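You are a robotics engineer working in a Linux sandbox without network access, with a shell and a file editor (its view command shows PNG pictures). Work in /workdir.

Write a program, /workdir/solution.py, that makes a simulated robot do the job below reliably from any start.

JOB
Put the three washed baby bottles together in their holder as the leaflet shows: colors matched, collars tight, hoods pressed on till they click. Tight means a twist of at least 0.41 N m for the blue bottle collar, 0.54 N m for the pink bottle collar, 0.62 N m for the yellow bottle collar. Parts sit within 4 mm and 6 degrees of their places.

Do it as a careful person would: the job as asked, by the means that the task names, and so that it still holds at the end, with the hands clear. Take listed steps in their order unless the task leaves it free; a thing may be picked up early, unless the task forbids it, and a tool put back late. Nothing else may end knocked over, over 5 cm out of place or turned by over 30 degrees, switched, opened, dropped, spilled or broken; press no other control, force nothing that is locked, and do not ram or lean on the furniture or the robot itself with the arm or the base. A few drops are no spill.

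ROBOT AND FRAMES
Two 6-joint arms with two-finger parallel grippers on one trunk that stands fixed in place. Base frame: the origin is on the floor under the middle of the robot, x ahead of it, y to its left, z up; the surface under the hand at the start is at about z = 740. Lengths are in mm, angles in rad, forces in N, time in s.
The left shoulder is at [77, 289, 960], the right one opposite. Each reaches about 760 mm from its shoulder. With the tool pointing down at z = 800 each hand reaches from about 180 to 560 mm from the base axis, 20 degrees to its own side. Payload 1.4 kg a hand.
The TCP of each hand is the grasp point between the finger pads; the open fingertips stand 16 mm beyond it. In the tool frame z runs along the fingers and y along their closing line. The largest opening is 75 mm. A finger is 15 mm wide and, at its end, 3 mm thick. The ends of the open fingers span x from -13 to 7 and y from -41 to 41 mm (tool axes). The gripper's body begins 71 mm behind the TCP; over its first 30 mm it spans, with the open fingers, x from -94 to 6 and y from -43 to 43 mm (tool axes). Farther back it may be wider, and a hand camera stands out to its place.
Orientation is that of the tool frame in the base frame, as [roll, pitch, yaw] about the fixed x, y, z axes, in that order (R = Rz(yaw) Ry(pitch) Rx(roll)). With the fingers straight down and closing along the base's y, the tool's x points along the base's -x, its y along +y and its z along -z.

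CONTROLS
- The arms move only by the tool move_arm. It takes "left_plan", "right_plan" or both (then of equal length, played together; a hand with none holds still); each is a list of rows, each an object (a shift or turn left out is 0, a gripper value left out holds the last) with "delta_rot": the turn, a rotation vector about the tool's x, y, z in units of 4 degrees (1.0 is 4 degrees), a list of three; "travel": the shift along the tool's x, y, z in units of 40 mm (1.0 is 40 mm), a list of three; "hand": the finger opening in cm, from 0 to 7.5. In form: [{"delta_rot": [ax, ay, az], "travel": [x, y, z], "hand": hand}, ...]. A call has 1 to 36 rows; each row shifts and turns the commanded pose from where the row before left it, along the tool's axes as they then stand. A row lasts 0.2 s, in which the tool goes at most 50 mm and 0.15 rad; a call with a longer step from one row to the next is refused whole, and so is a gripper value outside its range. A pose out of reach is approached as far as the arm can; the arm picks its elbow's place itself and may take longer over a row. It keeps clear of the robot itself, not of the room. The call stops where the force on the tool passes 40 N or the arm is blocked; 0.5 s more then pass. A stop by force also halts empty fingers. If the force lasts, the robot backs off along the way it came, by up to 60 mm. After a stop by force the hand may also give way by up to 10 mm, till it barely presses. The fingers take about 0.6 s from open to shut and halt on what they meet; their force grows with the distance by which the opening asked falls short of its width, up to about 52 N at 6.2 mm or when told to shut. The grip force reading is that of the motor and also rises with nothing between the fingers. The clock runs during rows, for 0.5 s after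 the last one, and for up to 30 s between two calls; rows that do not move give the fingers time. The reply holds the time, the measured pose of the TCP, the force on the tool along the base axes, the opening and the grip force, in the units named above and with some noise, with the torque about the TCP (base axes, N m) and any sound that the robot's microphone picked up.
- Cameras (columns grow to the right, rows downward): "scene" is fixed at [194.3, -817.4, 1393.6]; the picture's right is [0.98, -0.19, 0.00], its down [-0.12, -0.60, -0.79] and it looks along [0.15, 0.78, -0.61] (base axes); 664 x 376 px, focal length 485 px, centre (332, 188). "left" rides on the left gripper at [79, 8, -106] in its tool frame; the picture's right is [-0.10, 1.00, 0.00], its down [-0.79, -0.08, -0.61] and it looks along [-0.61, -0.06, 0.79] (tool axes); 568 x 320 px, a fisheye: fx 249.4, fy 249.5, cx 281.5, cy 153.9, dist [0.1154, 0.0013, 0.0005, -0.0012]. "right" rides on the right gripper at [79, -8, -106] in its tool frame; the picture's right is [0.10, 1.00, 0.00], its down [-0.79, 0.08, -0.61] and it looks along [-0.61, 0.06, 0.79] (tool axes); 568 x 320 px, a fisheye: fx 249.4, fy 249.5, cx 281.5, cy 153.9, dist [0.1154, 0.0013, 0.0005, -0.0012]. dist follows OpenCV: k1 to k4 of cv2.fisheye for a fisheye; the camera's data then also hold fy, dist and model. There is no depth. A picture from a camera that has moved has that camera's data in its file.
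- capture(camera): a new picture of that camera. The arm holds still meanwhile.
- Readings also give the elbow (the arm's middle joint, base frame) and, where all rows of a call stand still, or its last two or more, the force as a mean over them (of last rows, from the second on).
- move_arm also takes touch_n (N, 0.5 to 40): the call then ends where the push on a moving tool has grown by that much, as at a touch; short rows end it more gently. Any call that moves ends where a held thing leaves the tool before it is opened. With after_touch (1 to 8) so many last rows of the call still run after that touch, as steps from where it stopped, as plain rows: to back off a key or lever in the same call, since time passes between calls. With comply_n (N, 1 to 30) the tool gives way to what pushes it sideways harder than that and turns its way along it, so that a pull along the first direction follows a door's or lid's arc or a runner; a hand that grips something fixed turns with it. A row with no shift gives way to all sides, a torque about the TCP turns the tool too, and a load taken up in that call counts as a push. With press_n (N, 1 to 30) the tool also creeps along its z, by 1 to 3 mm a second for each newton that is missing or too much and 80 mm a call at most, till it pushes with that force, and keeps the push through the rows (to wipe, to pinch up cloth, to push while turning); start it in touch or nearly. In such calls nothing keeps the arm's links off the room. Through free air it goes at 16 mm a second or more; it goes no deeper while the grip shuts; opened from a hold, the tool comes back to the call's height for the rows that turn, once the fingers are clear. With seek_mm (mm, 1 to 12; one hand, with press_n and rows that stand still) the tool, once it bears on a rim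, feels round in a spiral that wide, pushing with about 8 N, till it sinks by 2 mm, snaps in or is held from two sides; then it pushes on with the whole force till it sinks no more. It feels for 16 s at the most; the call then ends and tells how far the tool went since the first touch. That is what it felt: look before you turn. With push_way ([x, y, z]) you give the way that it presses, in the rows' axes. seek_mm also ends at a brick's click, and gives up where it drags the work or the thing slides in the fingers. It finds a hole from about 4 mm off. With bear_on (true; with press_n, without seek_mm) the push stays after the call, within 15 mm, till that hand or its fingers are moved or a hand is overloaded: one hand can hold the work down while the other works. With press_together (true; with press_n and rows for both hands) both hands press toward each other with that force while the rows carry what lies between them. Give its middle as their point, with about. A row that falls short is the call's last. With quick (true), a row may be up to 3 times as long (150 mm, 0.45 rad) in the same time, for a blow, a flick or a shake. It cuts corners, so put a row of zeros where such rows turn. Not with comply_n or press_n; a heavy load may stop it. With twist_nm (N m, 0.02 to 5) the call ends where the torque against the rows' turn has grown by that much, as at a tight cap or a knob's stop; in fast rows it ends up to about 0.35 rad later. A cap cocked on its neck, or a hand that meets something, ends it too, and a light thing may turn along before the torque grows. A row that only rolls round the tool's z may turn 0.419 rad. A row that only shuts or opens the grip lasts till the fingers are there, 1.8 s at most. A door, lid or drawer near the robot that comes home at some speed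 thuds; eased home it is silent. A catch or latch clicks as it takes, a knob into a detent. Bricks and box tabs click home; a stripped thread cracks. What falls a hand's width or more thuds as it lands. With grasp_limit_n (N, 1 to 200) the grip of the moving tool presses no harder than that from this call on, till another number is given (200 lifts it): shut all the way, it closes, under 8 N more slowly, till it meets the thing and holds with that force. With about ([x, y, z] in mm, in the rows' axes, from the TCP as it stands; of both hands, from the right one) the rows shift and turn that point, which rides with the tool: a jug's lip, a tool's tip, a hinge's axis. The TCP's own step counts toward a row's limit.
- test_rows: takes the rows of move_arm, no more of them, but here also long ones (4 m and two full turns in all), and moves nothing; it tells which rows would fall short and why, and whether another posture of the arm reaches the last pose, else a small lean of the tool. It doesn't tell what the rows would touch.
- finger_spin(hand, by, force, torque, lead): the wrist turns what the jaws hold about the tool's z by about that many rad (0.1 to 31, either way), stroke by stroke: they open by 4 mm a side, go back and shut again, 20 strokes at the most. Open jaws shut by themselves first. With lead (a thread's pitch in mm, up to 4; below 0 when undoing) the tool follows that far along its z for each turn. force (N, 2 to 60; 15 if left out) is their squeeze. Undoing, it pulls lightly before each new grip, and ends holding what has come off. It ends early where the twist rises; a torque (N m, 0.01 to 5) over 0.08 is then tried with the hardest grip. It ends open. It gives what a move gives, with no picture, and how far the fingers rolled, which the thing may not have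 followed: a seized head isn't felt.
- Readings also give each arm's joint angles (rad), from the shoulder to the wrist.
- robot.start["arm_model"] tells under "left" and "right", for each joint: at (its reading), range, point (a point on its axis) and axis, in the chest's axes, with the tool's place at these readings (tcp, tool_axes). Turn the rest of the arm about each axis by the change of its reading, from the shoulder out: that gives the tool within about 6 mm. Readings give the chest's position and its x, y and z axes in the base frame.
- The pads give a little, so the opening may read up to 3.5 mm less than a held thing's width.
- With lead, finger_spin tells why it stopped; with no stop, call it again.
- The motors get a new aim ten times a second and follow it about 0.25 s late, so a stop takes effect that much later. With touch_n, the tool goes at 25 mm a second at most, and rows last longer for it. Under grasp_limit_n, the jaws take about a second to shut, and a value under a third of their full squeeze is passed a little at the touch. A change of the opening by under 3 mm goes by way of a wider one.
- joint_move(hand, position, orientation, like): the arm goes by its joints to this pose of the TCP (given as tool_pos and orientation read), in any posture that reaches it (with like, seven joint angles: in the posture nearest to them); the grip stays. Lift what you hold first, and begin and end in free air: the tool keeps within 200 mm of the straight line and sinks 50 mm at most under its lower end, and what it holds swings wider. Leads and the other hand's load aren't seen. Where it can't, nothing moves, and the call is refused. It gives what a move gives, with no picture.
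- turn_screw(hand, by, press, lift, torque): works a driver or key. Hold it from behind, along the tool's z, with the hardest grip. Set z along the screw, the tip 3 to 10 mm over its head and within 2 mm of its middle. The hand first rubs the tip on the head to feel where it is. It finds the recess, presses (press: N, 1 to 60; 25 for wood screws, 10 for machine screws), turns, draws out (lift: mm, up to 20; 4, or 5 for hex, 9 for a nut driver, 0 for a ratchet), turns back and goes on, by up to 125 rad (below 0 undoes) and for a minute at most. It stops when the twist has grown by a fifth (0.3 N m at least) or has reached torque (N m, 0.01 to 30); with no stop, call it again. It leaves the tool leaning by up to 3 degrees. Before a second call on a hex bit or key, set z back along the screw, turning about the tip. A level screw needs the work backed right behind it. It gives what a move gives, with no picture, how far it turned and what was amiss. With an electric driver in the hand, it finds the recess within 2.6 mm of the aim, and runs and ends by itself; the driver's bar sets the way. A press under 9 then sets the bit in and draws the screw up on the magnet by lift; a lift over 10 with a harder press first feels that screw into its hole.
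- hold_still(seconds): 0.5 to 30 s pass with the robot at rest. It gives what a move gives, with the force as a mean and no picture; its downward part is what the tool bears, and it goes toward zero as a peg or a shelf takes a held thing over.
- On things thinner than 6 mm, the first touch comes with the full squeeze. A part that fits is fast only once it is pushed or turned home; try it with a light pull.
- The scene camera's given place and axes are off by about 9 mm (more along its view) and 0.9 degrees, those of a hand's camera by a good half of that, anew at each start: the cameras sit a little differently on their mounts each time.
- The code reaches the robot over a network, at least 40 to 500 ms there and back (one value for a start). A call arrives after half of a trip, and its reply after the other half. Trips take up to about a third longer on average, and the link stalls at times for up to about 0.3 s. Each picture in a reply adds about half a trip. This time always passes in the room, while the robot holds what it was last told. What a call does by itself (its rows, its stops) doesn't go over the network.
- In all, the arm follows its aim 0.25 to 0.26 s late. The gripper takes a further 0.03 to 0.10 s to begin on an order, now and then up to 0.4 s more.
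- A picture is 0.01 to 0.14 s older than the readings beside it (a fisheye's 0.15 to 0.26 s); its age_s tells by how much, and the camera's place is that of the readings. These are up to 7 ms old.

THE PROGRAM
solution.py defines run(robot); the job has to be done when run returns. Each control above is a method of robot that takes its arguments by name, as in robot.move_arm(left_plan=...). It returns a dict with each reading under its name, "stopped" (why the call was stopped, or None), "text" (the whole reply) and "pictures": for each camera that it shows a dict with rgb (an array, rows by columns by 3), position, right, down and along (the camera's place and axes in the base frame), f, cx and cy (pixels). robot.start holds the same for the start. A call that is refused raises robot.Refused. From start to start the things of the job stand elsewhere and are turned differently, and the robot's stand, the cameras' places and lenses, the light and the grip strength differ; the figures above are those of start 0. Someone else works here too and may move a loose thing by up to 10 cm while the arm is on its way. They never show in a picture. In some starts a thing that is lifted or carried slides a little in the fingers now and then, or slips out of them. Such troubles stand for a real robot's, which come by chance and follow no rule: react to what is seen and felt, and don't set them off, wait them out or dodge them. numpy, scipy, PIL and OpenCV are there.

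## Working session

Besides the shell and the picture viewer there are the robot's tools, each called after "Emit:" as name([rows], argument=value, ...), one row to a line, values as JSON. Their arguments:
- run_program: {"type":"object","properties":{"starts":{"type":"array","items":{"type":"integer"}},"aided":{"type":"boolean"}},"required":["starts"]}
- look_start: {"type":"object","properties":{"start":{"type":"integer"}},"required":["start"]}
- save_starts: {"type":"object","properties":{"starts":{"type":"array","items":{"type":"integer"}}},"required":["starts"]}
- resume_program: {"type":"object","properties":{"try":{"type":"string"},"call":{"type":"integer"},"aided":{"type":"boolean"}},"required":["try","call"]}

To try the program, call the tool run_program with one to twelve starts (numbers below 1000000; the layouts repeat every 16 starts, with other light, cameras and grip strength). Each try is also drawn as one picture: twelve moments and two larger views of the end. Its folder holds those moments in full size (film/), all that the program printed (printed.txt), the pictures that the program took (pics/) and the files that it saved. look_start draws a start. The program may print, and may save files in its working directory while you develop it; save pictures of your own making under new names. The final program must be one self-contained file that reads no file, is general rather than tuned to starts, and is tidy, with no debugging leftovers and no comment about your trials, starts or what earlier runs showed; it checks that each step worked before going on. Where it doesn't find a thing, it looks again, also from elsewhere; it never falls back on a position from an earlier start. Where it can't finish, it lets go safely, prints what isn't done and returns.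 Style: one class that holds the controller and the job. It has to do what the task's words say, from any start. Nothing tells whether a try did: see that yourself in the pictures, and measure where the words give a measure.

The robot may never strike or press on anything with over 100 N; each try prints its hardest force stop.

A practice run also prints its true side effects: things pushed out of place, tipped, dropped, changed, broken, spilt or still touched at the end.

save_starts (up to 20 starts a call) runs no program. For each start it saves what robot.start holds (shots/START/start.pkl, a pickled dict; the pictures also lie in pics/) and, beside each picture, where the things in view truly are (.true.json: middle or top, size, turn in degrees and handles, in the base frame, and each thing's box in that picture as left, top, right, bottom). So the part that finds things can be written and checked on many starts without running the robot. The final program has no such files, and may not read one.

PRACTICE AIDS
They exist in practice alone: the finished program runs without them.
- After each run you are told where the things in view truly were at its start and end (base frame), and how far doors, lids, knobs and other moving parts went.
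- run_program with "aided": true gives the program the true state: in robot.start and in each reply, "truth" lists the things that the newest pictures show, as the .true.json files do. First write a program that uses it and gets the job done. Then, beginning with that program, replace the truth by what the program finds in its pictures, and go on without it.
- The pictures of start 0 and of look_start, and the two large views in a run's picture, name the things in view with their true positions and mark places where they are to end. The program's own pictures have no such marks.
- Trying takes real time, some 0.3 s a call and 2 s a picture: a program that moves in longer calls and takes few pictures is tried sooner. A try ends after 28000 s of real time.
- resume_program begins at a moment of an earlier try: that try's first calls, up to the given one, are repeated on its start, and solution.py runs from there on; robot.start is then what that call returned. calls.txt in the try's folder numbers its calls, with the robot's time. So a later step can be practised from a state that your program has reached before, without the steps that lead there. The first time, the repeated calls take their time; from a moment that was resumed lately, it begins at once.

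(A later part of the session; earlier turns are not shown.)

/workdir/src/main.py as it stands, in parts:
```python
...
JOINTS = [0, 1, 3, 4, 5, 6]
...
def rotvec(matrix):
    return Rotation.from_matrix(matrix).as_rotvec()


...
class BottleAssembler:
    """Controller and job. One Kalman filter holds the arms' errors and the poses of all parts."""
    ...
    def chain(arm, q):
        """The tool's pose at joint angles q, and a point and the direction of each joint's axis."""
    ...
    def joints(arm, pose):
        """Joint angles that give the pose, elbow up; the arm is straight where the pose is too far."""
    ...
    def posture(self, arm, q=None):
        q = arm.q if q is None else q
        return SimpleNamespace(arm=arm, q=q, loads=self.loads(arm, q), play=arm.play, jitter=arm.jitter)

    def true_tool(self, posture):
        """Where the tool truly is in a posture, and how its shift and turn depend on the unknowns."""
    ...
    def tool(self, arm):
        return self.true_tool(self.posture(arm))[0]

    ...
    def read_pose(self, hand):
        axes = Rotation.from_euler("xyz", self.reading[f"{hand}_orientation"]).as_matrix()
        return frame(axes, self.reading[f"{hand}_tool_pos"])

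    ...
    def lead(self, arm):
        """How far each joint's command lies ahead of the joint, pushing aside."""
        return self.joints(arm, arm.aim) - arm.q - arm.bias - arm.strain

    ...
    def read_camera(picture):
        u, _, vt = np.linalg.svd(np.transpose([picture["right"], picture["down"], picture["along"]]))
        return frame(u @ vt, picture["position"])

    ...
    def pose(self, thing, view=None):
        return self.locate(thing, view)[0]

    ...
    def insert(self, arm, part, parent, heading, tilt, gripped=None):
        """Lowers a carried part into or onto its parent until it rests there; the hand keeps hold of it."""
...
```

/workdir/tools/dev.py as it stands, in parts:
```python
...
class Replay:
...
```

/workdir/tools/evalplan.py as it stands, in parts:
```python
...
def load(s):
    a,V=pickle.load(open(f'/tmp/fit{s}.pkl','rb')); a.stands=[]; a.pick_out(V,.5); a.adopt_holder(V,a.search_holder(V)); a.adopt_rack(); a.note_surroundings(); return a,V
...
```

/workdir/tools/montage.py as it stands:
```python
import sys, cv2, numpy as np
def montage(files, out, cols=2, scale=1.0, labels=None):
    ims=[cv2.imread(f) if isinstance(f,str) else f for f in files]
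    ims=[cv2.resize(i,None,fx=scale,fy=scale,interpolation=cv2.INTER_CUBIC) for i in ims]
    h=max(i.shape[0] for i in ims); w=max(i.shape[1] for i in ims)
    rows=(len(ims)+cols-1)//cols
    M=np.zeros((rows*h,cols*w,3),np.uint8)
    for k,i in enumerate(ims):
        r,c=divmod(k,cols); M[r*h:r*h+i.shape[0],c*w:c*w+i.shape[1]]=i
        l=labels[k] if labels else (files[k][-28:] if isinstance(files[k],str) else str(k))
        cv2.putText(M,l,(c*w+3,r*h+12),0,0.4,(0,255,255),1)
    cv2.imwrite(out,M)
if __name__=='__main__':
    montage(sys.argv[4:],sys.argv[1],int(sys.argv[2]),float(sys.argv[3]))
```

```bash
cd /workdir && echo $PYTHONPATH; python tools/show.py 022_16; python tools/show.py 022_24; python tools/show.py 022_18; python tools/show.py 022_20
```

```text
30 fit_on pink bottle pink cup left 0.50 take -0.25 give -0.75 ease 1.00
  33 reach_for L | bottle 1.46 z740.1 t0.0 err(1.5 0.0 0.1) t0 o: 
  35 reach_for L | bottle 1.21 z740.1 t0.0 err(1.4 0.0 0.1) t0 o: 
  39 fetch L | bottle 1.30 z740.5 t0.2 err(1.9 -0.2 0.5) t0 o: 
  42 insert L | bottle 1.12 z786.0 t0.7 err(1.3 -0.5 1.0) t1 | cup 0.90 z739.8 t0.1 err(-0.2 0.1 -0.2) t0 || est(-5.4 -3.5 46.2) true(-7.0 -3.0 45.0) o: ho1.1 cu1.3 cu1.1
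  44 insert L | bottle 1.13 z780.4 t0.2 err(0.7 -0.0 0.4) t0 | cup 0.99 z739.8 t0.1 err(-0.2 0.1 -0.2) t0 || est(-2.1 -0.1 40.7) true(-3.0 0.0 40.0) o: ho1.1 cu1.3 cu1.2
  50 insert L | bottle 1.09 z746.0 t0.1 err(-0.0 -0.2 0.0) t0 | cup 0.80 z739.7 t0.1 err(-0.5 0.1 -0.3) t0 || est(0.5 -1.3 6.3) true(0.0 -1.0 6.0) o: ho1.0 cu1.3 cu1.1
  53 withdraw L | bottle 1.16 z749.3 t0.2 err(6.2 -6.7 3.3) t0 o: 
53 main.Mishap: the pink bottle does not sit right
30 relay amber nipple 
  33 reach_for R | nipple 1.00 z739.9 t0.0 err(-0.3 0.5 -0.1) t0 o: cu1.2
  35 reach_for R | nipple 0.92 z739.9 t0.0 err(-0.2 0.5 -0.1) t0 o: 
  39 fetch R | nipple 0.94 z741.0 t0.2 err(1.0 0.5 0.0) t0 o: 
  42 relay R | nipple 1.16 z766.3 t0.2 err(-4.2 0.5 0.3) t0 o: co0.9 ho0.8 ni1.1
  46 withdraw R | nipple 1.20 z740.0 t0.0 err(-3.6 -0.6 -0.0) t0 o: 
46 fit_on pink bottle pink cup right 0.50 take 0.95 give 0.38 ease 1.00
  48 reach_for R | bottle 1.20 z740.3 t0.0 err(-0.2 -0.7 0.3) t0 o: 
  50 reach_for R | bottle 1.22 z740.3 t0.0 err(-0.3 -0.7 0.3) t0 o: 
  55 fetch R | bottle 1.18 z740.5 t0.3 err(-0.8 -0.3 0.5) t0 o: 
  58 insert R | bottle 1.11 z775.0 t1.8 err(-7.1 -1.0 -9.0) t0 | cup 0.26 z739.8 t0.1 err(-0.1 0.0 -0.2) t0 || est(-1.0 -1.0 35.2) true(6.0 0.0 44.0) o: cu0.0 cu0.2
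58 main.Mishap: the pink cup is not where it was
30 fit_on yellow bottle yellow cup right 0.50 take 0.72 give 0.07 ease 1.00
  33 reach_for R | bottle 1.23 z740.3 t0.0 err(0.7 0.4 0.3) t0 o: ni1.1
  35 reach_for R | bottle 1.07 z740.4 t0.0 err(0.7 0.4 0.4) t0 o: 
  38 fetch R | bottle 1.19 z740.8 t0.1 err(0.4 1.2 0.8) t0 o: 
  41 insert R | bottle 1.05 z784.4 t0.5 err(1.0 4.0 2.4) t1 | cup 0.86 z739.9 t0.1 err(4.1 5.1 -0.1) t0 || est(-4.2 -4.0 44.5) true(-1.0 -3.0 42.0) o: cu1.0
  43 insert R | bottle 1.04 z783.8 t0.4 err(0.8 0.1 1.8) t0 | cup 0.96 z739.9 t0.1 err(1.6 0.5 -0.1) t0 || est(5.2 5.7 43.9) true(6.0 6.0 42.0) o: cu1.0
  49 insert R | bottle 1.00 z746.9 t0.4 err(0.7 0.1 0.9) t0 | cup 0.61 z739.9 t0.1 err(0.6 0.6 -0.1) t0 || est(1.1 0.6 7.0) true(1.0 1.0 6.0) o: cu1.0
  52 withdraw R | bottle 1.11 z747.3 t0.2 err(0.1 0.8 1.3) t0 o: cu0.8
52 fit_on blue bottle blue cup right 0.65 take 0.34 give 0.07 ease 1.00
  54 reach_for R | bottle 1.12 z740.2 t0.0 err(-0.1 0.8 0.2) t0 o: 
  56 reach_for R | bottle 1.05 z740.3 t0.0 err(-0.1 0.8 0.3) t0 o: 
  61 fetch R | bottle 1.19 z740.9 t0.0 err(0.3 0.3 0.9) t0 o: 
  64 insert R | bottle 1.14 z791.2 t0.5 err(0.7 1.1 2.2) t1 | cup 1.01 z739.7 t0.0 err(0.4 0.5 -0.3) t0 || est(-2.6 -0.4 51.4) true(-3.0 -1.0 49.0) o: ni1.1 cu1.2
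  66 insert R | bottle 1.12 z780.7 t0.3 err(1.0 0.5 1.7) t1 | cup 0.87 z739.7 t0.0 err(0.2 0.4 -0.3) t0 || est(-0.2 0.0 40.9) true(-1.0 0.0 39.0) o: ni1.1 cu1.2
  69 insert R | bottle 1.13 z746.9 t0.3 err(1.0 0.2 0.9) t0 | cup 0.66 z739.8 t0.1 err(-0.1 0.4 -0.2) t0 || est(2.0 -0.2 7.1) true(1.0 0.0 6.0) o: ni1.1 cu1.1
  72 withdraw R | bottle 1.09 z746.8 t0.5 err(0.7 0.1 0.8) t0 o: 
72 fit_on pink bottle pink cup right 0.92 take 0.64 give 0.08 ease 0.44
  74 reach_for R | bottle 0.87 z740.2 t0.0 err(1.4 0.4 0.2) t0 o: 
  76 reach_for R | bottle 1.02 z740.2 t0.0 err(1.3 0.5 0.2) t0 o: 
  81 fetch R | bottle 1.12 z741.2 t0.3 err(0.4 0.9 1.2) t0 o: 
  84 insert R | bottle 0.98 z793.2 t0.2 err(-0.6 3.1 1.2) t0 | cup 1.06 z739.7 t0.1 err(-0.9 3.2 -0.3) t0 || est(1.2 -1.1 53.5) true(1.0 -1.0 52.0) o: bo1.0 bo1.0 cu0.9
  86 insert R | bottle 0.96 z781.0 t0.2 err(0.2 1.6 2.0) t1 | cup 0.98 z739.7 t0.1 err(-0.3 2.0 -0.3) t0 || est(-0.5 0.7 41.2) true(-1.0 1.0 39.0) o: bo1.1 bo1.1 cu0.8 cu0.8
  91 insert R | bottle 0.92 z747.2 t0.2 err(-0.5 0.5 1.2) t0 | cup 0.47 z739.6 t0.1 err(-0.6 1.1 -0.4) t0 || est(0.0 0.4 7.5) true(0.0 1.0 6.0) o: bo1.2 bo1.3 cu0.6 cu0.8
91 main.Mishap: the pink cup is not where it was
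30 fit_on pink bottle pink cup left 0.50 take 0.09 give 0.22 ease 1.00
  33 reach_for L | bottle 1.40 z739.9 t0.0 err(-0.7 0.7 -0.1) t0 o: 
  35 reach_for L | bottle 1.31 z739.9 t0.0 err(-0.7 0.9 -0.1) t0 o: 
  40 fetch L | bottle 1.32 z739.8 t0.2 err(-1.1 -0.0 -0.2) t0 o: 
  43 insert L | bottle 0.93 z791.8 t0.5 err(0.0 0.0 1.8) t1 | cup 1.01 z739.6 t0.1 err(-0.6 0.3 -0.4) t0 || est(-1.4 -1.3 52.2) true(-2.0 -1.0 50.0) o: cu1.1 cu1.2
  45 insert L | bottle 0.97 z778.6 t0.2 err(0.5 -0.2 1.6) t1 | cup 0.94 z739.6 t0.1 err(-0.6 0.3 -0.4) t0 || est(-0.9 1.6 39.0) true(-2.0 2.0 37.0) o: cu1.1 cu1.2
  50 insert L | bottle 1.03 z746.4 t0.2 err(-0.8 -0.3 0.4) t0 | cup 0.68 z739.5 t0.1 err(-0.9 0.2 -0.5) t0 || est(1.1 -0.5 6.9) true(1.0 0.0 6.0) o: cu1.1 cu1.1
  53 withdraw L | bottle 1.10 z746.2 t0.6 err(-1.0 -0.6 0.2) t0 o: cu1.0
53 fit_on blue bottle blue cup left 0.50 take -0.03 give -0.91 ease 1.00
  55 reach_for L | bottle 1.15 z740.3 t0.0 err(0.3 0.9 0.3) t0 o: 
  57 reach_for L | bottle 0.96 z740.3 t0.0 err(0.3 0.8 0.3) t0 o: 
  62 fetch L | bottle 1.01 z740.5 t0.1 err(0.3 0.2 0.5) t0 o: 
  65 insert L | bottle 0.97 z795.3 t0.6 err(-0.8 0.5 0.3) t1 | cup 1.02 z739.4 t0.1 err(-1.1 0.5 -0.6) t0 || est(1.0 0.8 55.9) true(0.8 0.9 55.0) o: bo1.1 cu0.9
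  67 insert L | bottle 1.01 z781.4 t0.1 err(-1.4 0.1 0.4) t0 | cup 0.93 z739.4 t0.1 err(-1.0 0.4 -0.6) t0 || est(0.4 0.6 42.0) true(0.8 0.9 41.0) o: bo1.1 cu1.0
  73 insert L | bottle 0.85 z745.3 t0.2 err(-1.2 -0.1 -0.7) t0 | cup 0.78 z739.4 t0.1 err(-1.2 0.6 -0.6) t0 || est(-0.2 -0.8 5.9) true(-0.2 -0.1 6.0) o: cu0.9
  76 withdraw L | bottle 1.18 z746.6 t0.2 err(-0.8 0.0 0.6) t0 o: cu0.8
76 fit_on yellow bottle yellow cup left 0.50 take -0.17 give 0.61 ease 1.00
  78 reach_for L | bottle 1.22 z740.2 t0.0 err(-0.0 -0.2 0.2) t0 o: co1.0
  80 reach_for L | bottle 0.89 z740.3 t0.0 err(0.0 -0.2 0.3) t0 o: 
  82 fetch L | bottle 0.92 z740.5 t0.1 err(0.1 -0.5 0.5) t0 o: 
  85 insert L | bottle 1.01 z793.8 t0.4 err(1.6 -0.6 0.8) t0 | cup 1.02 z739.6 t0.1 err(0.6 -0.1 -0.4) t0 || est(-0.8 -0.3 54.2) true(-1.8 0.1 53.0) o: bo1.1 cu0.8
  87 insert L | bottle 1.02 z779.8 t0.2 err(1.7 -0.6 0.8) t0 | cup 0.99 z739.6 t0.1 err(0.7 -0.2 -0.4) t0 || est(0.3 -0.3 40.2) true(-0.8 0.1 39.0) o: bo1.0 cu0.9
  93 insert L | bottle 0.97 z746.3 t0.4 err(0.7 0.1 0.3) t1 | cup 0.71 z739.7 t0.1 err(-0.0 -0.2 -0.3) t0 || est(2.0 -0.5 6.6) true(1.2 -0.9 6.0) o: bo1.2 ho1.1 co1.1 cu0.9
  96 withdraw L | bottle 1.15 z746.7 t0.2 err(-0.0 0.6 0.7) t0 o: cu1.0
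96 fit_on green vent blue bottle left 0.50 take -0.90 give -0.01 ease 0.44
  98 reach_for L | vent 1.20 z751.9 t0.0 err(1.0 0.3 -0.1) t0 o: ve1.2
  100 reach_for L | vent 1.07 z752.0 t0.0 err(1.0 0.3 -0.0) t0 o: 
  102 fetch L | vent 1.06 z752.0 t0.1 err(0.4 -0.0 0.0) t1 o: 
  105 insert L | vent 1.41 z865.6 t0.4 err(-0.1 -0.4 -1.4) t0 | bottle 1.18 z745.5 t0.2 err(-1.3 -0.5 -0.5) t0 || est(0.2 -0.1 120.0) true(-1.0 0.0 121.0) o: bo1.3
  107 insert L | vent 1.30 z798.3 t0.2 err(0.0 -0.6 -0.7) t0 | bottle 1.13 z745.6 t0.2 err(-1.1 -0.6 -0.4) t0 || est(1.3 0.9 52.8) true(0.0 1.0 53.0) o: bo1.2 cu0.8 cu1.0
  113 insert L | vent 1.38 z787.0 t0.4 err(-0.5 -0.8 -2.0) t0 | bottle 1.15 z745.6 t0.3 err(-1.5 -0.3 -0.4) t0 || est(-0.7 -0.6 41.4) true(-2.0 0.0 43.0) o: bo1.2 cu1.0 cu0.9
  116 withdraw L | vent 1.13 z787.6 t0.1 err(0.2 0.3 -1.4) t0 o: cu0.8 bo1.2
116 fit_on green vent pink bottle left 0.50 take -0.81 give -0.23 ease 0.44
  118 reach_for L | vent 1.11 z751.8 t0.0 err(1.0 -0.8 -0.2) t0 o: ve1.1
  120 reach_for L | vent 1.02 z751.8 t0.0 err(1.1 -0.8 -0.2) t0 o: 
124 main.Mishap: the fingers closed to 32 mm on the vent
```

```bash
cd /workdir && python tools/show.py 022_16 -w 50,53 && cp view/a.png view/b.png && python tools/show.py 022_24 -w 55,58 && cp view/a.png view/c.png && python tools/show.py 022_18 -w 41,43
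```

```text
(no output)
```

View /workdir/view/b.png

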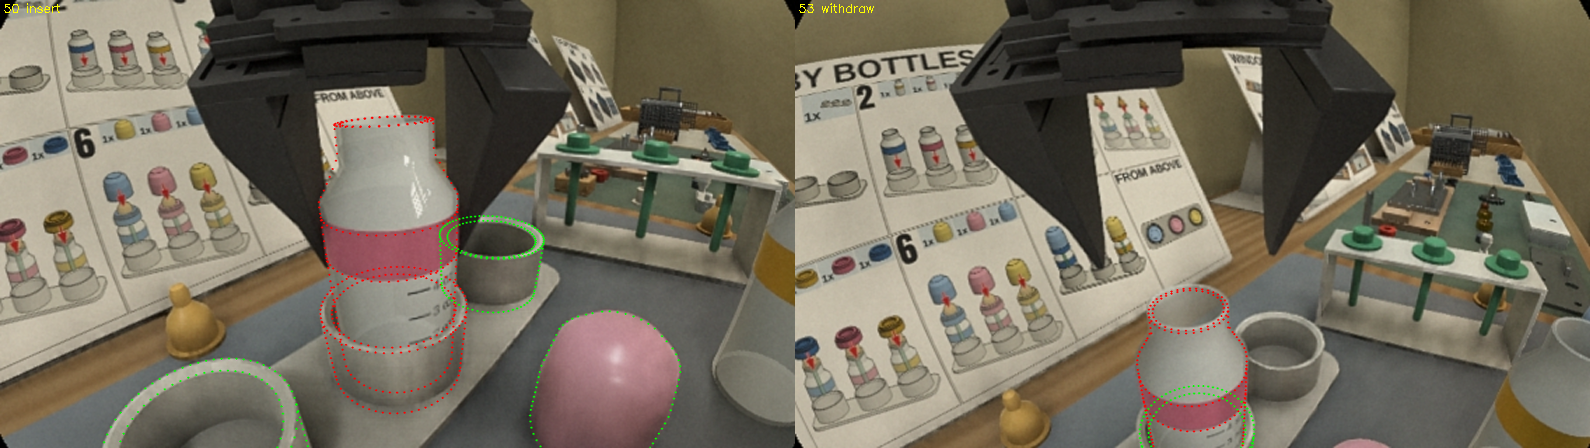

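View /workdir/view/c.png

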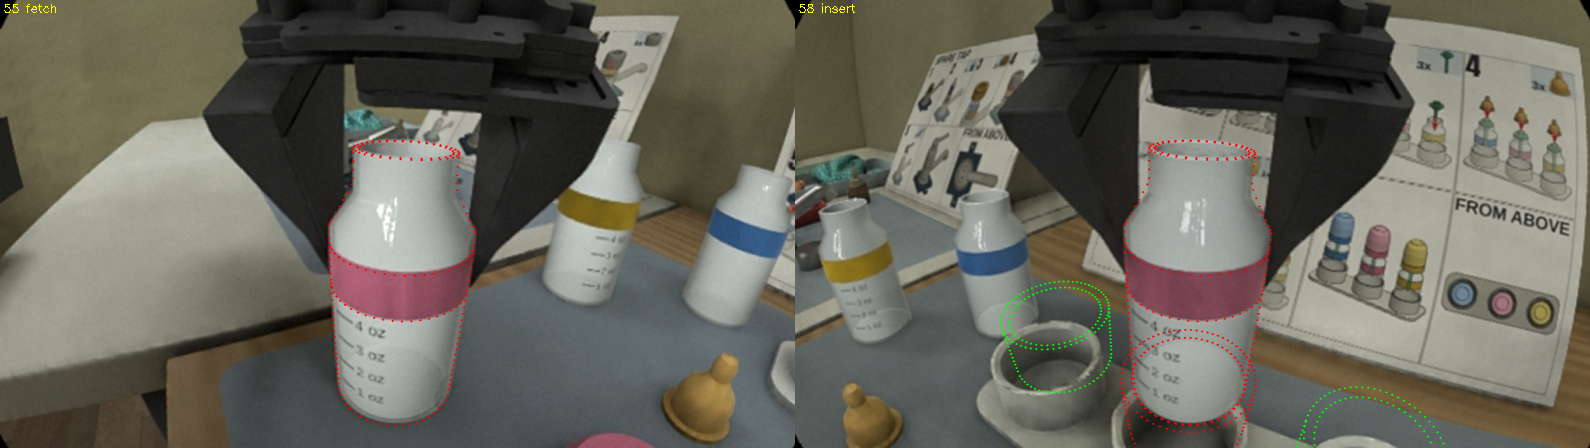

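View /workdir/view/a.png

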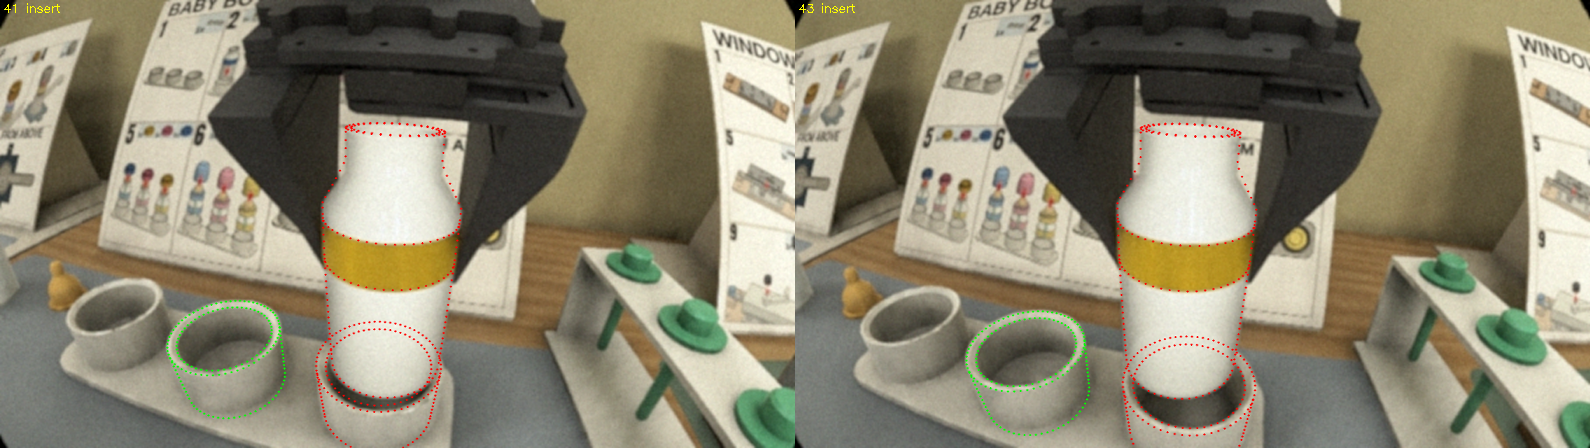

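```bash
cd /workdir && cat > /tmp/t1.py <<'E'
import sys; sys.path.insert(0,'/workdir/tools')
from dev import *
from main import *
for run,calls in (('022_start16',range(40,53)),('022_start24',range(50,58)),('022_start18',range(36,46))):
    st,L=pickle.load(open('/workdir/runs/'+run+'/rec.pkl','rb'))
    R=Replay('/workdir/runs/'+run); a=BottleAssembler(R)
    print(run); last=None
    for i in calls:
        n,k,r,dt=L[i]
        if n=='capture':
            h=k['camera']; p=r['pictures'][h]; T=a.read_camera(p)@inv(a.arms[h].mount)
            print(i+1,'pic',h,T[:3,3],'age',p.get('age_s'),'t',r.get('time_s'), 'dq', (a.joints(a.arms[h],T)-a.joints(a.arms[h],a.read_pose(h)))*1000)
        else:
            a.reading=r; h=[x[:-5] for x in k if x.endswith('_plan')][0]
            print(i+1,n,h,len(k[h+'_plan']),r[h+'_tool_pos'],r['time_s'],r['stopped'],[ (np.round(norm(x.get('travel',0))*40).item(),np.round(norm(x.get('delta_rot',0))*4).item()) for x in k[h+'_plan']][-9:])
E
python /tmp/t1.py
```

```text
022_start16
41 move_arm left 22 [492.2, -105.2, 857.1] 87.9 None [(29.0, 3.0), (29.0, 3.0), (27.0, 1.0), (25.0, 1.0), (18.0, 0.0), (0.0, 0.0), (0.0, 0.0), (0.0, 0.0), (0.0, 0.0)]
42 pic left [ 492.01 -105.81  857.32] age 0.231 t None dq [ 1.02  1.22 -3.01  1.14  0.44  0.99]
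43 move_arm left 4 [496.9, -100.2, 851.4] 89.6 None [(7.0, 1.0), (4.0, 1.0), (0.0, 0.0), (0.0, 0.0)]
44 pic left [ 496.68 -100.93  851.69] age 0.213 t None dq [ 1.31  1.78 -4.44  2.21  0.85  1.24]
45 move_arm left 3 [496.8, -99.7, 853.2] 91.2 None [(10.0, 1.0), (0.0, 0.0), (0.0, 0.0)]
46 move_arm left 3 [501.6, -100.7, 855.3] 92.4 None [(5.0, 1.0), (0.0, 0.0), (0.0, 0.0)]
47 move_arm left 4 [499.2, -103.6, 852.6] 93.7 None [(14.0, 2.0), (2.0, 0.0), (0.0, 0.0), (0.0, 0.0)]
48 move_arm left 13 [496.7, -104.0, 816.8] 96.9 None [(5.0, 0.0), (6.0, 0.0), (5.0, 0.0), (4.0, 0.0), (3.0, 0.0), (2.0, 0.0), (5.0, 1.0), (0.0, 0.0), (0.0, 0.0)]
49 move_arm left 7 [496.4, -104.3, 815.1] 98.9 None [(10.0, 2.0), (13.0, 2.0), (7.0, 1.0), (0.0, 0.0), (0.0, 0.0), (0.0, 0.0), (0.0, 0.0)]
50 pic left [ 496.39 -104.86  815.3 ] age 0.24 t None dq [ 0.77  1.14 -2.74  0.7   0.71  1.76]
51 move_arm left 4 [499.1, -106.9, 819.3] 100.9 None [(38.0, 5.0), (0.0, 0.0), (0.0, 0.0), (0.0, 0.0)]
52 move_arm left 8 [502.5, -109.9, 897.9] 103.0 None [(19.0, 1.0), (11.0, 0.0), (17.0, 0.0), (6.0, 1.0), (11.0, 0.0), (5.0, 0.0), (0.0, 0.0), (0.0, 0.0)]
53 pic left [ 502.41 -110.53  898.32] age 0.236 t None dq [  1.01  15.69 -33.23  17.6    1.12   2.17]
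022_start24
51 move_arm right 4 [392.8, 180.9, 814.2] 107.8 None [(2.0, 0.0), (3.0, 1.0), (0.0, 0.0), (0.0, 0.0)]
52 move_arm right 3 [392.7, 180.6, 818.0] 109.0 None [(8.0, 0.0), (0.0, 0.0), (0.0, 0.0)]
53 move_arm right 3 [394.3, 182.7, 819.6] 110.2 None [(4.0, 1.0), (0.0, 0.0), (0.0, 0.0)]
54 move_arm right 1 [394.7, 183.3, 820.0] 111.6 None [(0.0, 0.0)]
55 pic right [394.99 183.4  820.2 ] age 0.212 t None dq [ 0.07  2.15 -5.3   4.12  0.95 -1.58]
56 move_arm right 5 [392.9, 180.1, 829.0] 113.4 None [(18.0, 1.0), (10.0, 0.0), (5.0, 0.0), (0.0, 0.0), (0.0, 0.0)]
57 move_arm right 24 [602.7, -82.4, 851.6] 118.8 None [(28.0, 3.0), (28.0, 3.0), (18.0, 0.0), (37.0, 0.0), (29.0, 1.0), (0.0, 0.0), (0.0, 0.0), (0.0, 0.0), (0.0, 0.0)]
58 pic right [602.81 -82.21 851.81] age 0.23 t None dq [ 0.73  1.   -2.73  1.72  1.64 -0.5 ]
022_start18
37 move_arm right 1 [460.5, 51.6, 808.5] 97.0 None [(0.0, 0.0)]
38 pic right [460.47  51.09 808.35] age 0.221 t None dq [-0.49 -1.44  3.49 -2.52  0.45 -0.68]
39 move_arm right 5 [458.2, 49.9, 821.4] 99.7 None [(18.0, 1.0), (10.0, 0.0), (5.0, 0.0), (0.0, 0.0), (0.0, 0.0)]
40 move_arm right 25 [628.7, -262.3, 848.8] 105.6 None [(28.0, 3.0), (29.0, 2.0), (12.0, 1.0), (38.0, 1.0), (29.0, 1.0), (0.0, 0.0), (0.0, 0.0), (0.0, 0.0), (0.0, 0.0)]
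41 pic right [ 628.23 -262.58  848.36] age 0.198 t None dq [-0.76 -0.91  3.07 -0.98 -1.3  -0.71]
42 move_arm right 3 [635.2, -253.7, 848.5] 107.9 None [(13.0, 1.0), (0.0, 0.0), (0.0, 0.0)]
43 pic right [ 635.11 -253.9   848.38] age 0.207 t None dq [-0.13 -1.8   4.21 -3.46  0.93  0.72]
44 move_arm right 4 [629.0, -263.7, 839.0] 110.4 None [(13.0, 1.0), (4.0, 1.0), (0.0, 0.0), (0.0, 0.0)]
45 move_arm right 4 [628.5, -260.7, 843.8] 112.2 None [(9.0, 1.0), (4.0, 0.0), (0.0, 0.0), (0.0, 0.0)]
46 move_arm right 3 [629.7, -260.4, 847.0] 113.7 None [(3.0, 0.0), (0.0, 0.0), (0.0, 0.0)]
```

```bash
cd /workdir && cat > /tmp/t1.py <<'E'
import sys; sys.path.insert(0,'/workdir/tools')
from dev import *
from main import *
np.set_printoptions(precision=3)
for run,calls in (('022_start16',range(40,53)),('022_start24',range(50,58)),('022_start18',range(36,46))):
    st,L=pickle.load(open('/workdir/runs/'+run+'/rec.pkl','rb'))
    R=Replay('/workdir/runs/'+run); a=BottleAssembler(R)
    print(run); last=None
    for i in calls:
        n,k,r,dt=L[i]
        if n!='capture':
            a.reading=r; h=[x[:-5] for x in k if x.endswith('_plan')][0]; arm=a.arms[h]
            q=a.joints(arm,a.read_pose(h)); qr=np.array(r[h+'_joint angles'])[JOINTS]
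            print(i+1,h,qr,'dq',((q-qr)*1000).round(0),'fk',(a.chain(arm,q)[0]-a.read_pose(h))[:3,3].round(1),'F',r[h+'_contact_force'],r['text'][-200:] if 0 else '')
print(arm.limits.T, arm.points)
E
python /tmp/t1.py
```

```text
022_start16
41 left [0.75  1.11  0.663 0.836 1.567 0.033] dq [-0. -0.  2. -1.  1.  1.] fk [-0. -0. -0.] F [10.7, -10.4, -0.1] 
43 left [0.738 1.093 0.724 0.784 1.567 0.024] dq [ 1. -3.  5. -3.  1.  2.] fk [ 0. -0. -0.] F [6.4, -5.7, 0.2] 
45 left [0.738 1.093 0.716 0.796 1.569 0.026] dq [ 1.  1. -3.  1. -0. -0.] fk [-0. -0.  0.] F [-5.9, 4.1, -0.7] 
46 left [0.735 1.101 0.696 0.791 1.569 0.026] dq [-0. -4.  9. -6.  1.  0.] fk [-0. -0.  0.] F [-5.3, 4.8, -0.6] 
47 left [0.74  1.105 0.698 0.787 1.567 0.026] dq [ 0.  1. -2.  2.  1. -1.] fk [-0. -0. -0.] F [-0.6, 1.3, 0.9] 
48 left [0.745 1.121 0.808 0.668 1.571 0.024] dq [-0. -2.  5. -3.  0. -1.] fk [0. 0. 0.] F [-5.0, 5.7, 1.6] 
49 left [0.745 1.133 0.789 0.684 1.569 0.024] dq [ 0.  1. -2.  0.  0. -0.] fk [0. 0. 0.] F [-7.0, 7.1, 4.2] 
51 left [0.745 1.14  0.763 0.691 1.571 0.024] dq [ 1. -1.  2. -1.  2.  1.] fk [ 0. -0.  0.] F [3.3, -2.0, -0.1] 
52 left [0.745 1.196 0.347 1.021 1.571 0.024] dq [  0. -11.  24. -13.  -1.  -1.] fk [ 0. -0. -0.] F [-5.4, 5.4, 0.6] 
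022_start24
51 right [0.967 1.021 1.023 0.52  1.578 0.012] dq [-0.  0.  1. -2.  1. -0.] fk [ 0. -0.  0.] F [1.9, 1.6, 1.9] 
52 right [0.967 1.021 1.009 0.539 1.578 0.012] dq [-1. -2.  2. -1. -0. -1.] fk [ 0. -0.  0.] F [-4.0, -7.8, 0.0] 
53 right [0.967 1.021 1.005 0.532 1.578 0.012] dq [-1.  1. -2.  2.  1. -1.] fk [ 0. -0. -0.] F [-3.7, -6.9, 0.3] 
54 right [0.967 1.021 1.002 0.531 1.583 0.012] dq [ 0. -0.  3. -2. -0.  0.] fk [-0.  0. -0.] F [-1.6, -2.0, 1.3] 
56 right [0.967 1.011 0.981 0.581 1.581 0.012] dq [-0.  0. -1.  1.  1. -0.] fk [0. 0. 0.] F [-0.4, -0.3, -3.1] 
57 right [0.384 1.019 0.866 0.705 1.581 0.   ] dq [ 0.  1.  0. -1.  1.  1.] fk [ 0. -0.  0.] F [14.7, 5.6, -0.2] 
022_start18
37 right [ 0.716  0.826  1.405  0.358  1.553 -0.002] dq [-1.  0. -1.  3.  1.  1.] fk [0. 0. 0.] F [-1.6, -0.7, 1.3] 
39 right [ 0.716  0.806  1.377  0.422  1.555 -0.002] dq [-0.  1. -0.  2. -1.  0.] fk [-0. -0. -0.] F [2.0, 2.1, -1.9] 
40 right [ 0.063  0.953  0.997  0.656  1.557 -0.01 ] dq [ 0.  0. -1. -0.  2.  1.] fk [ 0. -0. -0.] F [5.3, 0.4, 0.8] 
42 right [0.077 0.972 0.967 0.649 1.56  0.   ] dq [ 0.  3. -4.  4.  0.  0.] fk [-0. -0.  0.] F [-3.8, -0.7, -0.4] 
44 right [ 0.061  0.958  1.026  0.616  1.564 -0.005] dq [ 1.  1. -0.  1. -0. -1.] fk [0. 0. 0.] F [5.2, 0.6, -1.1] 
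45 right [ 0.068  0.956  1.011  0.637  1.564 -0.005] dq [-1.  1. -1.  2. -1. -1.] fk [-0. -0. -0.] F [-2.0, -0.4, -4.0] 
46 right [ 0.068  0.955  1.004  0.642  1.564 -0.005] dq [-0.  0. -2.  1. -0. -1.] fk [ 0. -0.  0.] F [0.8, 0.2, -1.4] 
[[-2.583 -1.536  0.035 -1.536  0.035 -2.059]
 [ 3.019  2.059  3.054  1.536  3.107  2.059]] [[  59.9   -299.9    919.1  ]
 [  79.917 -299.9    960.   ]
 [  79.923 -299.9   1224.044]
 [  19.985 -299.9   1469.02 ]
 [  19.985 -299.9   1543.068]
 [  19.985 -299.9   1543.068]]
```

```bash
cd /workdir && ls runs/022_start24 && cat > /tmp/t2.py <<'E'
import sys; sys.path.insert(0,'/workdir/tools')
from traced import *
np.set_printoptions(precision=1)
d='/workdir/runs/'+sys.argv[1]; n=int(sys.argv[2])
a=pickle.load(open(f'{d}/state{n}.pkl','rb')); a.robot=Replay(d,n); a.quiet=True
class T(Traced):
    def sight(s,view,part):
        arm=view.posture.arm; t0=s.true_tool(view.posture)[0]; p0=s.pose(part,view); s.dist=None
        m=super().sight(view,part)
        if m is not None:
            t1,sl=s.true_tool(view.posture)
            print(s.n(),part.colour,part.kind,'%.2f'%m,'tool',t0[:3,3],'->',(t1-t0)[:3,3],np.degrees(rotvec(t1[:3,:3]@t0[:3,:3].T)),'sd',np.sqrt(np.diag(sl@s.cov@sl.T))[:3],'part',(s.pose(part,view)-p0)[:3,3],'dist',s.dist)
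        return m
    def disturb(s,p,size): s.dist=size; super().disturb(p,size)
    def move_hands(s,goals,**k):
        r=super().move_hands(goals,**k)
        for h,g in goals.items(): print(s.n(),'move',h,'goal',g[-1][:3,3],'miss',(s.tool(s.arms[h])-g[-1])[:3,3],'lead',s.lead(s.arms[h])*1000,'bias',s.arms[h].bias*1000)
        return r
a.__class__=T
try: getattr(a,sys.argv[3] if len(sys.argv)>3 else 'work')()
except BaseException as e: print(repr(e))
E
python /tmp/t2.py 022_start24 46
```

```text
calls.txt
events.pkl
film
film.png
pics
printed.txt
rec.pkl
solution.py
state46.pkl
state58.pkl
47 move right goal [390.7 166.  877.5] miss [0.5 2.7 9.7] lead [ 2.9  5.8  9.4 -4.8  0.3 -1.7] bias [ 0.  -1.  -0.3  0.9  0.7 -0.9]
48 pink bottle 1.20 tool [391.8 168.5 887.3] -> [-0.2 -0.1 -0.2] [-0.  0.  0.] sd [1.2 0.9 0.7] part [0.  0.1 0. ] dist None
49 move right goal [390.7 166.1 804.9] miss [0.3 1.7 4.4] lead [  3.1  10.4  18.4 -14.8   1.7  -3. ] bias [ 0.  -1.4  5.3 -3.   0.7 -0.9]
50 pink bottle 1.22 tool [391.2 168.  809.5] -> [ 0.2 -0.1  0. ] [-0. -0. -0.] sd [1.2 0.8 0.6] part [-0. -0.  0.] dist None
51 move right goal [390.7 166.1 804.9] miss [-0.8 -1.  -4. ] lead [ 2.9 10.1  6.1 -4.3  4.6 -2.1] bias [ 0.  -1.4  2.7  0.1  0.7 -0.9]
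52 move right goal [390.7 166.1 804.9] miss [-1.2 -1.5 -0.3] lead [ 3.4 12.  -9.3  3.3  5.9 -1.7] bias [ 0.  -1.4  3.2 -3.7  0.7 -0.9]
53 move right goal [390.7 166.1 804.9] miss [0.6 1.  1.6] lead [ 3.3 11.2 -2.4 -9.   4.7 -1.7] bias [ 0.  -1.4  3.2 -3.7  0.7 -0.9]
55 pink bottle 1.18 tool [392.  167.8 806.8] -> [-0.1  0.1 -0.1] [ 0.   0.1 -0.1] sd [1.2 0.9 0.7] part [-0.5  0.4  0.2] dist None
56 move right goal [391.5 167.8 826.5] miss [ -2.5  -3.5 -11.5] lead [  3.  -17.2 -18.5  12.5   1.5  -2.1] bias [ 0.  -5.6 -2.4 -1.4  0.7 -0.9]
57 move right goal [592.8 -84.7 857.9] miss [ -0.6  -0.9 -17. ] lead [ -3.  -36.2  24.5 -14.9   1.7   0.5] bias [ 0.  -5.6  7.2 -5.4  0.7 -0.9]
58 blue cup 0.03 tool [592.3 -85.5 841.1] -> [0. 0. 0.] [0. 0. 0.] sd [0.8 1.  0.6] part [0. 0. 0.] dist None
58 yellow cup 0.23 tool [592.3 -85.5 841.1] -> [0. 0. 0.] [0. 0. 0.] sd [0.8 1.  0.6] part [0. 0. 0.] dist None
58 pink bottle 1.11 tool [592.3 -85.5 841.1] -> [-0.  0. -0.] [ 0. -0. -0.] sd [0.8 1.  0.6] part [-0.   0.   0.1] dist None
58 pink cup 0.26 tool [592.3 -85.5 841.1] -> [0. 0. 0.] [0. 0. 0.] sd [0.8 1.  0.6] part [0. 0. 0.] dist None
Mishap('the pink cup is not where it was')/tmp/t2.py:5: DeprecationWarning: Pickle, copy, and deepcopy support will be removed from itertools in Python 3.14.
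  a=pickle.load(open(f'{d}/state{n}.pkl','rb')); a.robot=Replay(d,n); a.quiet=True
```

```bash
cd /workdir && cat > /tmp/t1.py <<'E'
import sys; sys.path.insert(0,'/workdir/tools')
from dev import *
from main import *
st,L=pickle.load(open('/workdir/runs/022_start24/rec.pkl','rb'))
print(L[56][2]['text']); print(L[57][2]['text']); print([t for t in L[57][2]['truth'] if 'pink' in t['name'] and 'baby' in t['name']])
for r in L[56][1]['right_plan']: print(np.round(np.array(r['travel'])*40,1),np.round(np.array(r.get('delta_rot',0))*4,1))
E
python /tmp/t1.py; cat runs/022_start24/printed.txt; tail -5 runs/022_start24/calls.txt | cut -c1-200; ls runs/022_start24/film; cat runs/022_start24/pics/$(ls runs/022_start24/pics | grep json | tail -1)
```

```text
time_s: 118.8
left_tool_pos: [294.8, 416.7, 1000.6]
left_orientation: [-3.117, 0.311, -2.766]
left_contact_force: [1.2, 0.0, 0.7]
left_mean force: [1.55, 0.63, 0.71]
left_moment: [-0.01, 0.0, -0.05]
left_gripper_width: 75.0
left_finger_force: 0.1
left_joint angles: [-0.48, -0.152, 0.0, 1.876, 1.112, 1.515, -0.101]
left_elbow: [42.0, 290.7, 1221.1]
right_tool_pos: [602.7, -82.4, 851.6]
right_orientation: [-3.131, 0.551, -2.758]
right_contact_force: [14.7, 5.6, -0.2]
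right_mean force: [15.15, 6.23, -0.42]
right_moment: [-0.03, 0.07, 0.05]
right_gripper_width: 50.9
right_finger_force: 51.1
right_joint angles: [0.384, 1.019, 0.0, 0.866, 0.705, 1.581, 0.0]
right_elbow: [287.0, -208.0, 1098.0]
right joints allow a turn about the tool's z of: [2.094, -2.094]
chest position: [-0.1, -0.0, 960.0]
chest axes: [[1.0, 0.0, 0.0], [0.0, 1.0, 0.0], [0.0, 0.0, 1.0]]
taken
[{'name': 'pink baby bottle', 'centre': [606.0, -86.0, 837.0], 'size': [52.0, 52.0, 105.0], 'yaw': -94.0, 'tilt': 0, 'foot_top_z': [784.0, 889.0]}]
[-0.  0. -0.] [-0.  0. -0.]
[ -9.2  -0.1 -14.9] [ 0.  0. -0.]
[-21.6  -7.3 -34.6] [0.4 0.  0.6]
[-11.9  -0.6 -22.1] [0.  1.6 0. ]
[ -8.   -0.1 -15. ] [-0. -0.  0.]
[  0.1 -28.1   0.3] [ 1.5 -0.1  2.3]
[ -3.1 -28.   -2.7] [ 1.5 -0.7  2.3]
[  0.4 -28.    0.2] [ 1.5 -0.1  2.3]
[  0.4 -28.1   0.2] [ 1.5 -0.1  2.3]
[  0.4 -28.1   0.2] [ 1.5 -0.1  2.3]
[  0.4 -28.1   0.2] [ 1.5 -0.1  2.3]
[  0.3 -28.3   0.2] [ 1.5 -0.1  1.8]
[  0.6 -28.1   0.2] [ 1.5 -0.   2.3]
[  0.6 -28.2   0.2] [ 1.5 -0.   2.3]
[  0.5 -28.2   0.2] [ 1.5 -0.1  2.3]
[  0.5 -28.2   0.2] [ 1.6 -0.1  2.3]
[  0.5 -28.2   0.2] [ 1.6 -0.1  2.3]
[10.2  0.2 15. ] [ 0.  0. -0.]
[20.7  0.4 30.8] [ 0.  0. -0.]
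[17.7  0.3 23.1] [ 0.   1.1 -0. ]
[0. 0. 0.] [0. 0. 0.]
[0. 0. 0.] [0. 0. 0.]
[0. 0. 0.] [0. 0. 0.]
[0. 0. 0.] [0. 0. 0.]
CRASH  ~~~~~~~~~~~^^^^^^^^^^^^^^^^^^^^^^^^^^^^^^^^^^^^^^^^^^^
  File "/workdir/src/main.py", line 1193, in insert
    check()
    ~~~~~^^
  File "/workdir/src/main.py", line 1189, in check
    self.inspect(arm, [part, parent], self.near(self.pose(parent)[:3, 3]) + self.riders(part))
    ~~~~~~~~~~~~^^^^^^^^^^^^^^^^^^^^^^^^^^^^^^^^^^^^^^^^^^^^^^^^^^^^^^^^^^^^^^^^^^^^^^^^^^^^^^
  File "/workdir/tools/traced.py", line 16, in inspect
    try: return super().inspect(arm,needed,others)
                ~~~~~~~~~~~~~~~^^^^^^^^^^^^^^^^^^^
  File "/workdir/src/main.py", line 1131, in inspect
    raise Mishap(f"the {part.colour} {part.kind} is not where it was")
main.Mishap: the pink cup is not where it was

calls 58 real 266 cpu 51
54 111.6 s move_arm
55 111.7 s capture
56 113.4 s move_arm
57 118.8 s move_arm
58 118.8 s capture
00_0s.png
01_6s.png
02_20s.png
03_26s.png
04_34s.png
05_68s.png
06_80s.png
07_89s.png
08_95s.png
09_103s.png
10_119s.png
11_119s.png
{"position": [490.7, -134.0, 900.0], "right": [-0.4434, 0.8943, -0.0606], "down": [0.2943, 0.2092, 0.9326], "along": [0.8467, 0.3956, -0.3559], "f": 249.4, "cx": 281.5, "cy": 153.9, "fy": 249.5, "dist": [0.1154, 0.0013, 0.0005, -0.0012], "model": "fisheye", "age_s": 0.23}
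```

View /workdir/runs/022_start24/film.png

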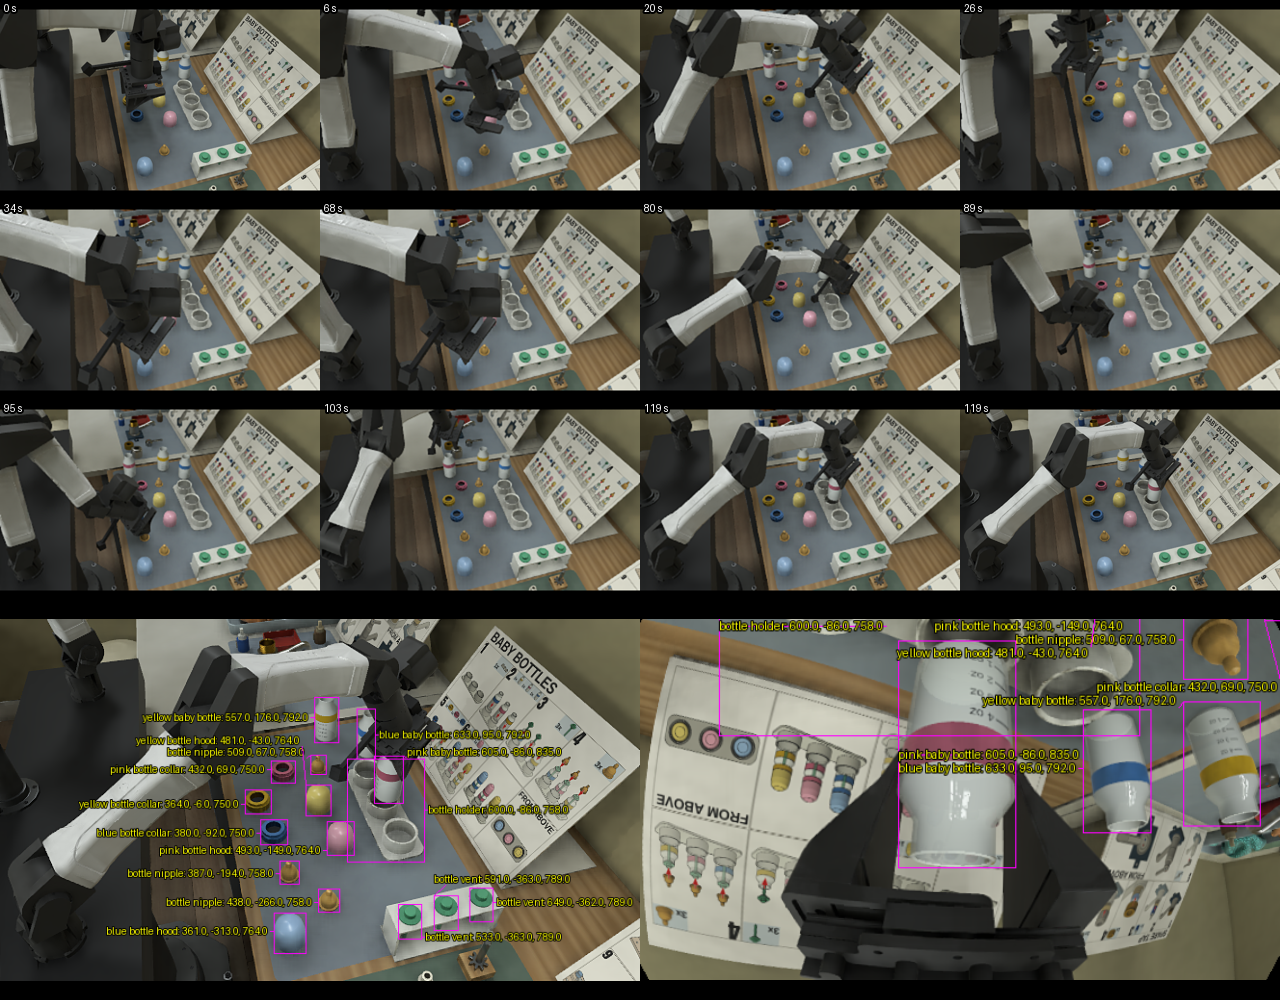

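```bash
cd /workdir && cat > /tmp/t1.py <<'E'
import sys; sys.path.insert(0,'/workdir/tools')
from dev import *
from main import *
st,L=pickle.load(open('/workdir/runs/022_start24/rec.pkl','rb'))
for i in range(53,58):
    r=L[i][2]; print(i+1,L[i][0],r.get('right_tool_pos'),[(t['centre'],t['tilt']) for t in r.get('truth',[]) if 'pink' in t['name'] and 'baby' in t['name']])
for run in ('16','18','20','24'):
    st,L=pickle.load(open(f'/workdir/runs/022_start{run}/rec.pkl','rb'))
    print(run,[(round(r['time_s']-t0-0.2*max(len(v) for v in k.values()),1)) for (n,k,r,_),t0 in zip([l for l in L if l[0]=='move_arm'][1:],[l[2]['time_s'] for l in L if l[0]=='move_arm'])])
E
python /tmp/t1.py
```

```text
54 move_arm [394.7, 183.3, 820.0] [([400.0, 166.0, 793.0], 0)]
55 capture None [([400.0, 166.0, 793.0], 0)]
56 move_arm [392.9, 180.1, 829.0] [([398.0, 162.0, 800.0], 1)]
57 move_arm [602.7, -82.4, 851.6] [([608.0, -85.0, 839.0], 1)]
58 capture None [([606.0, -86.0, 837.0], 0)]
16 [0.8, 0.8, 0.8, 0.8, 0.8, 0.8, 0.9, 0.8, 0.8, 30.8, 0.8, 0.7, 0.7, 0.6, 1.3, 0.7, 0.6, 0.9, 1.0, 0.6, 0.5, 0.6, 0.6, 1.2, 0.5]
18 [2.0, 2.3, 2.0, 2.3, 2.2, 2.2, 2.1, 2.1, 2.1, 32.1, 1.1, 1.6, 1.5, 2.0, 1.7, 0.9, 1.7, 1.7, 1.0, 0.9, 1.0, 1.0, 1.9, 1.0, 2.0, 1.6, 1.5, 1.0, 0.9, 1.6, 1.5, 0.9, 1.8, 1.7, 0.8, 2.0, 1.0, 1.7, 1.6, 1.6, 0.9, 1.0, 1.7, 1.6, 0.9, 1.8, 2.0, 0.8, 1.0, 0.9]
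20 [1.4, 1.4, 1.3, 1.4, 1.3, 1.4, 1.3, 1.3, 1.4, 31.4, 0.9, 1.1, 1.1, 0.7, 0.9, 1.4, 1.1, 0.7, 1.3, 1.2, 0.7, 0.7, 0.8, 1.5, 0.8, 1.4, 1.3, 1.1, 0.7, 0.7, 1.4, 1.1, 0.8, 1.2, 1.2, 0.7, 0.7, 0.7, 0.7, 1.4, 0.7, 1.3, 1.1, 1.8, 1.1, 0.7, 1.2, 1.3, 0.7, 0.7, 0.7, 0.7, 1.6, 0.7, 1.7, 1.2, 1.4, 1.0, 0.7, 1.2, 1.3, 0.7, 0.7, 0.8, 0.7, 1.5, 0.7, 1.5, 1.1, 1.1, 0.7, 0.8, 0.9]
24 [0.8, 0.8, 0.7, 0.9, 0.8, 0.8, 0.7, 0.9, 0.7, 30.8, 0.8, 0.8, 0.7, 0.5, 1.3, 0.7, 0.7, 0.9, 0.8, 0.5, 2.3, 0.7, 0.8, 0.6, 0.6, 1.2, 0.8, 0.6]
```

```bash
cd /workdir && cat > solution.py <<'E'
def run(robot):
    def tr(r): return [(t['centre']) for t in r.get('truth',[]) if 'pink' in t['name'] and 'baby' in t['name']]
    print(robot.start['time_s'],tr(robot.start))
    for i in range(30):
        r=robot.test_rows(right_plan=[{'travel':[0,0,0]}]); print(r.get('time_s'),tr(r),end='; ')
    for i in range(8):
        r=robot.hold_still(seconds=0.5); print(r.get('time_s'),r['right_tool_pos'],r['right_contact_force'],tr(r))
E
```

```text
(no output)
```

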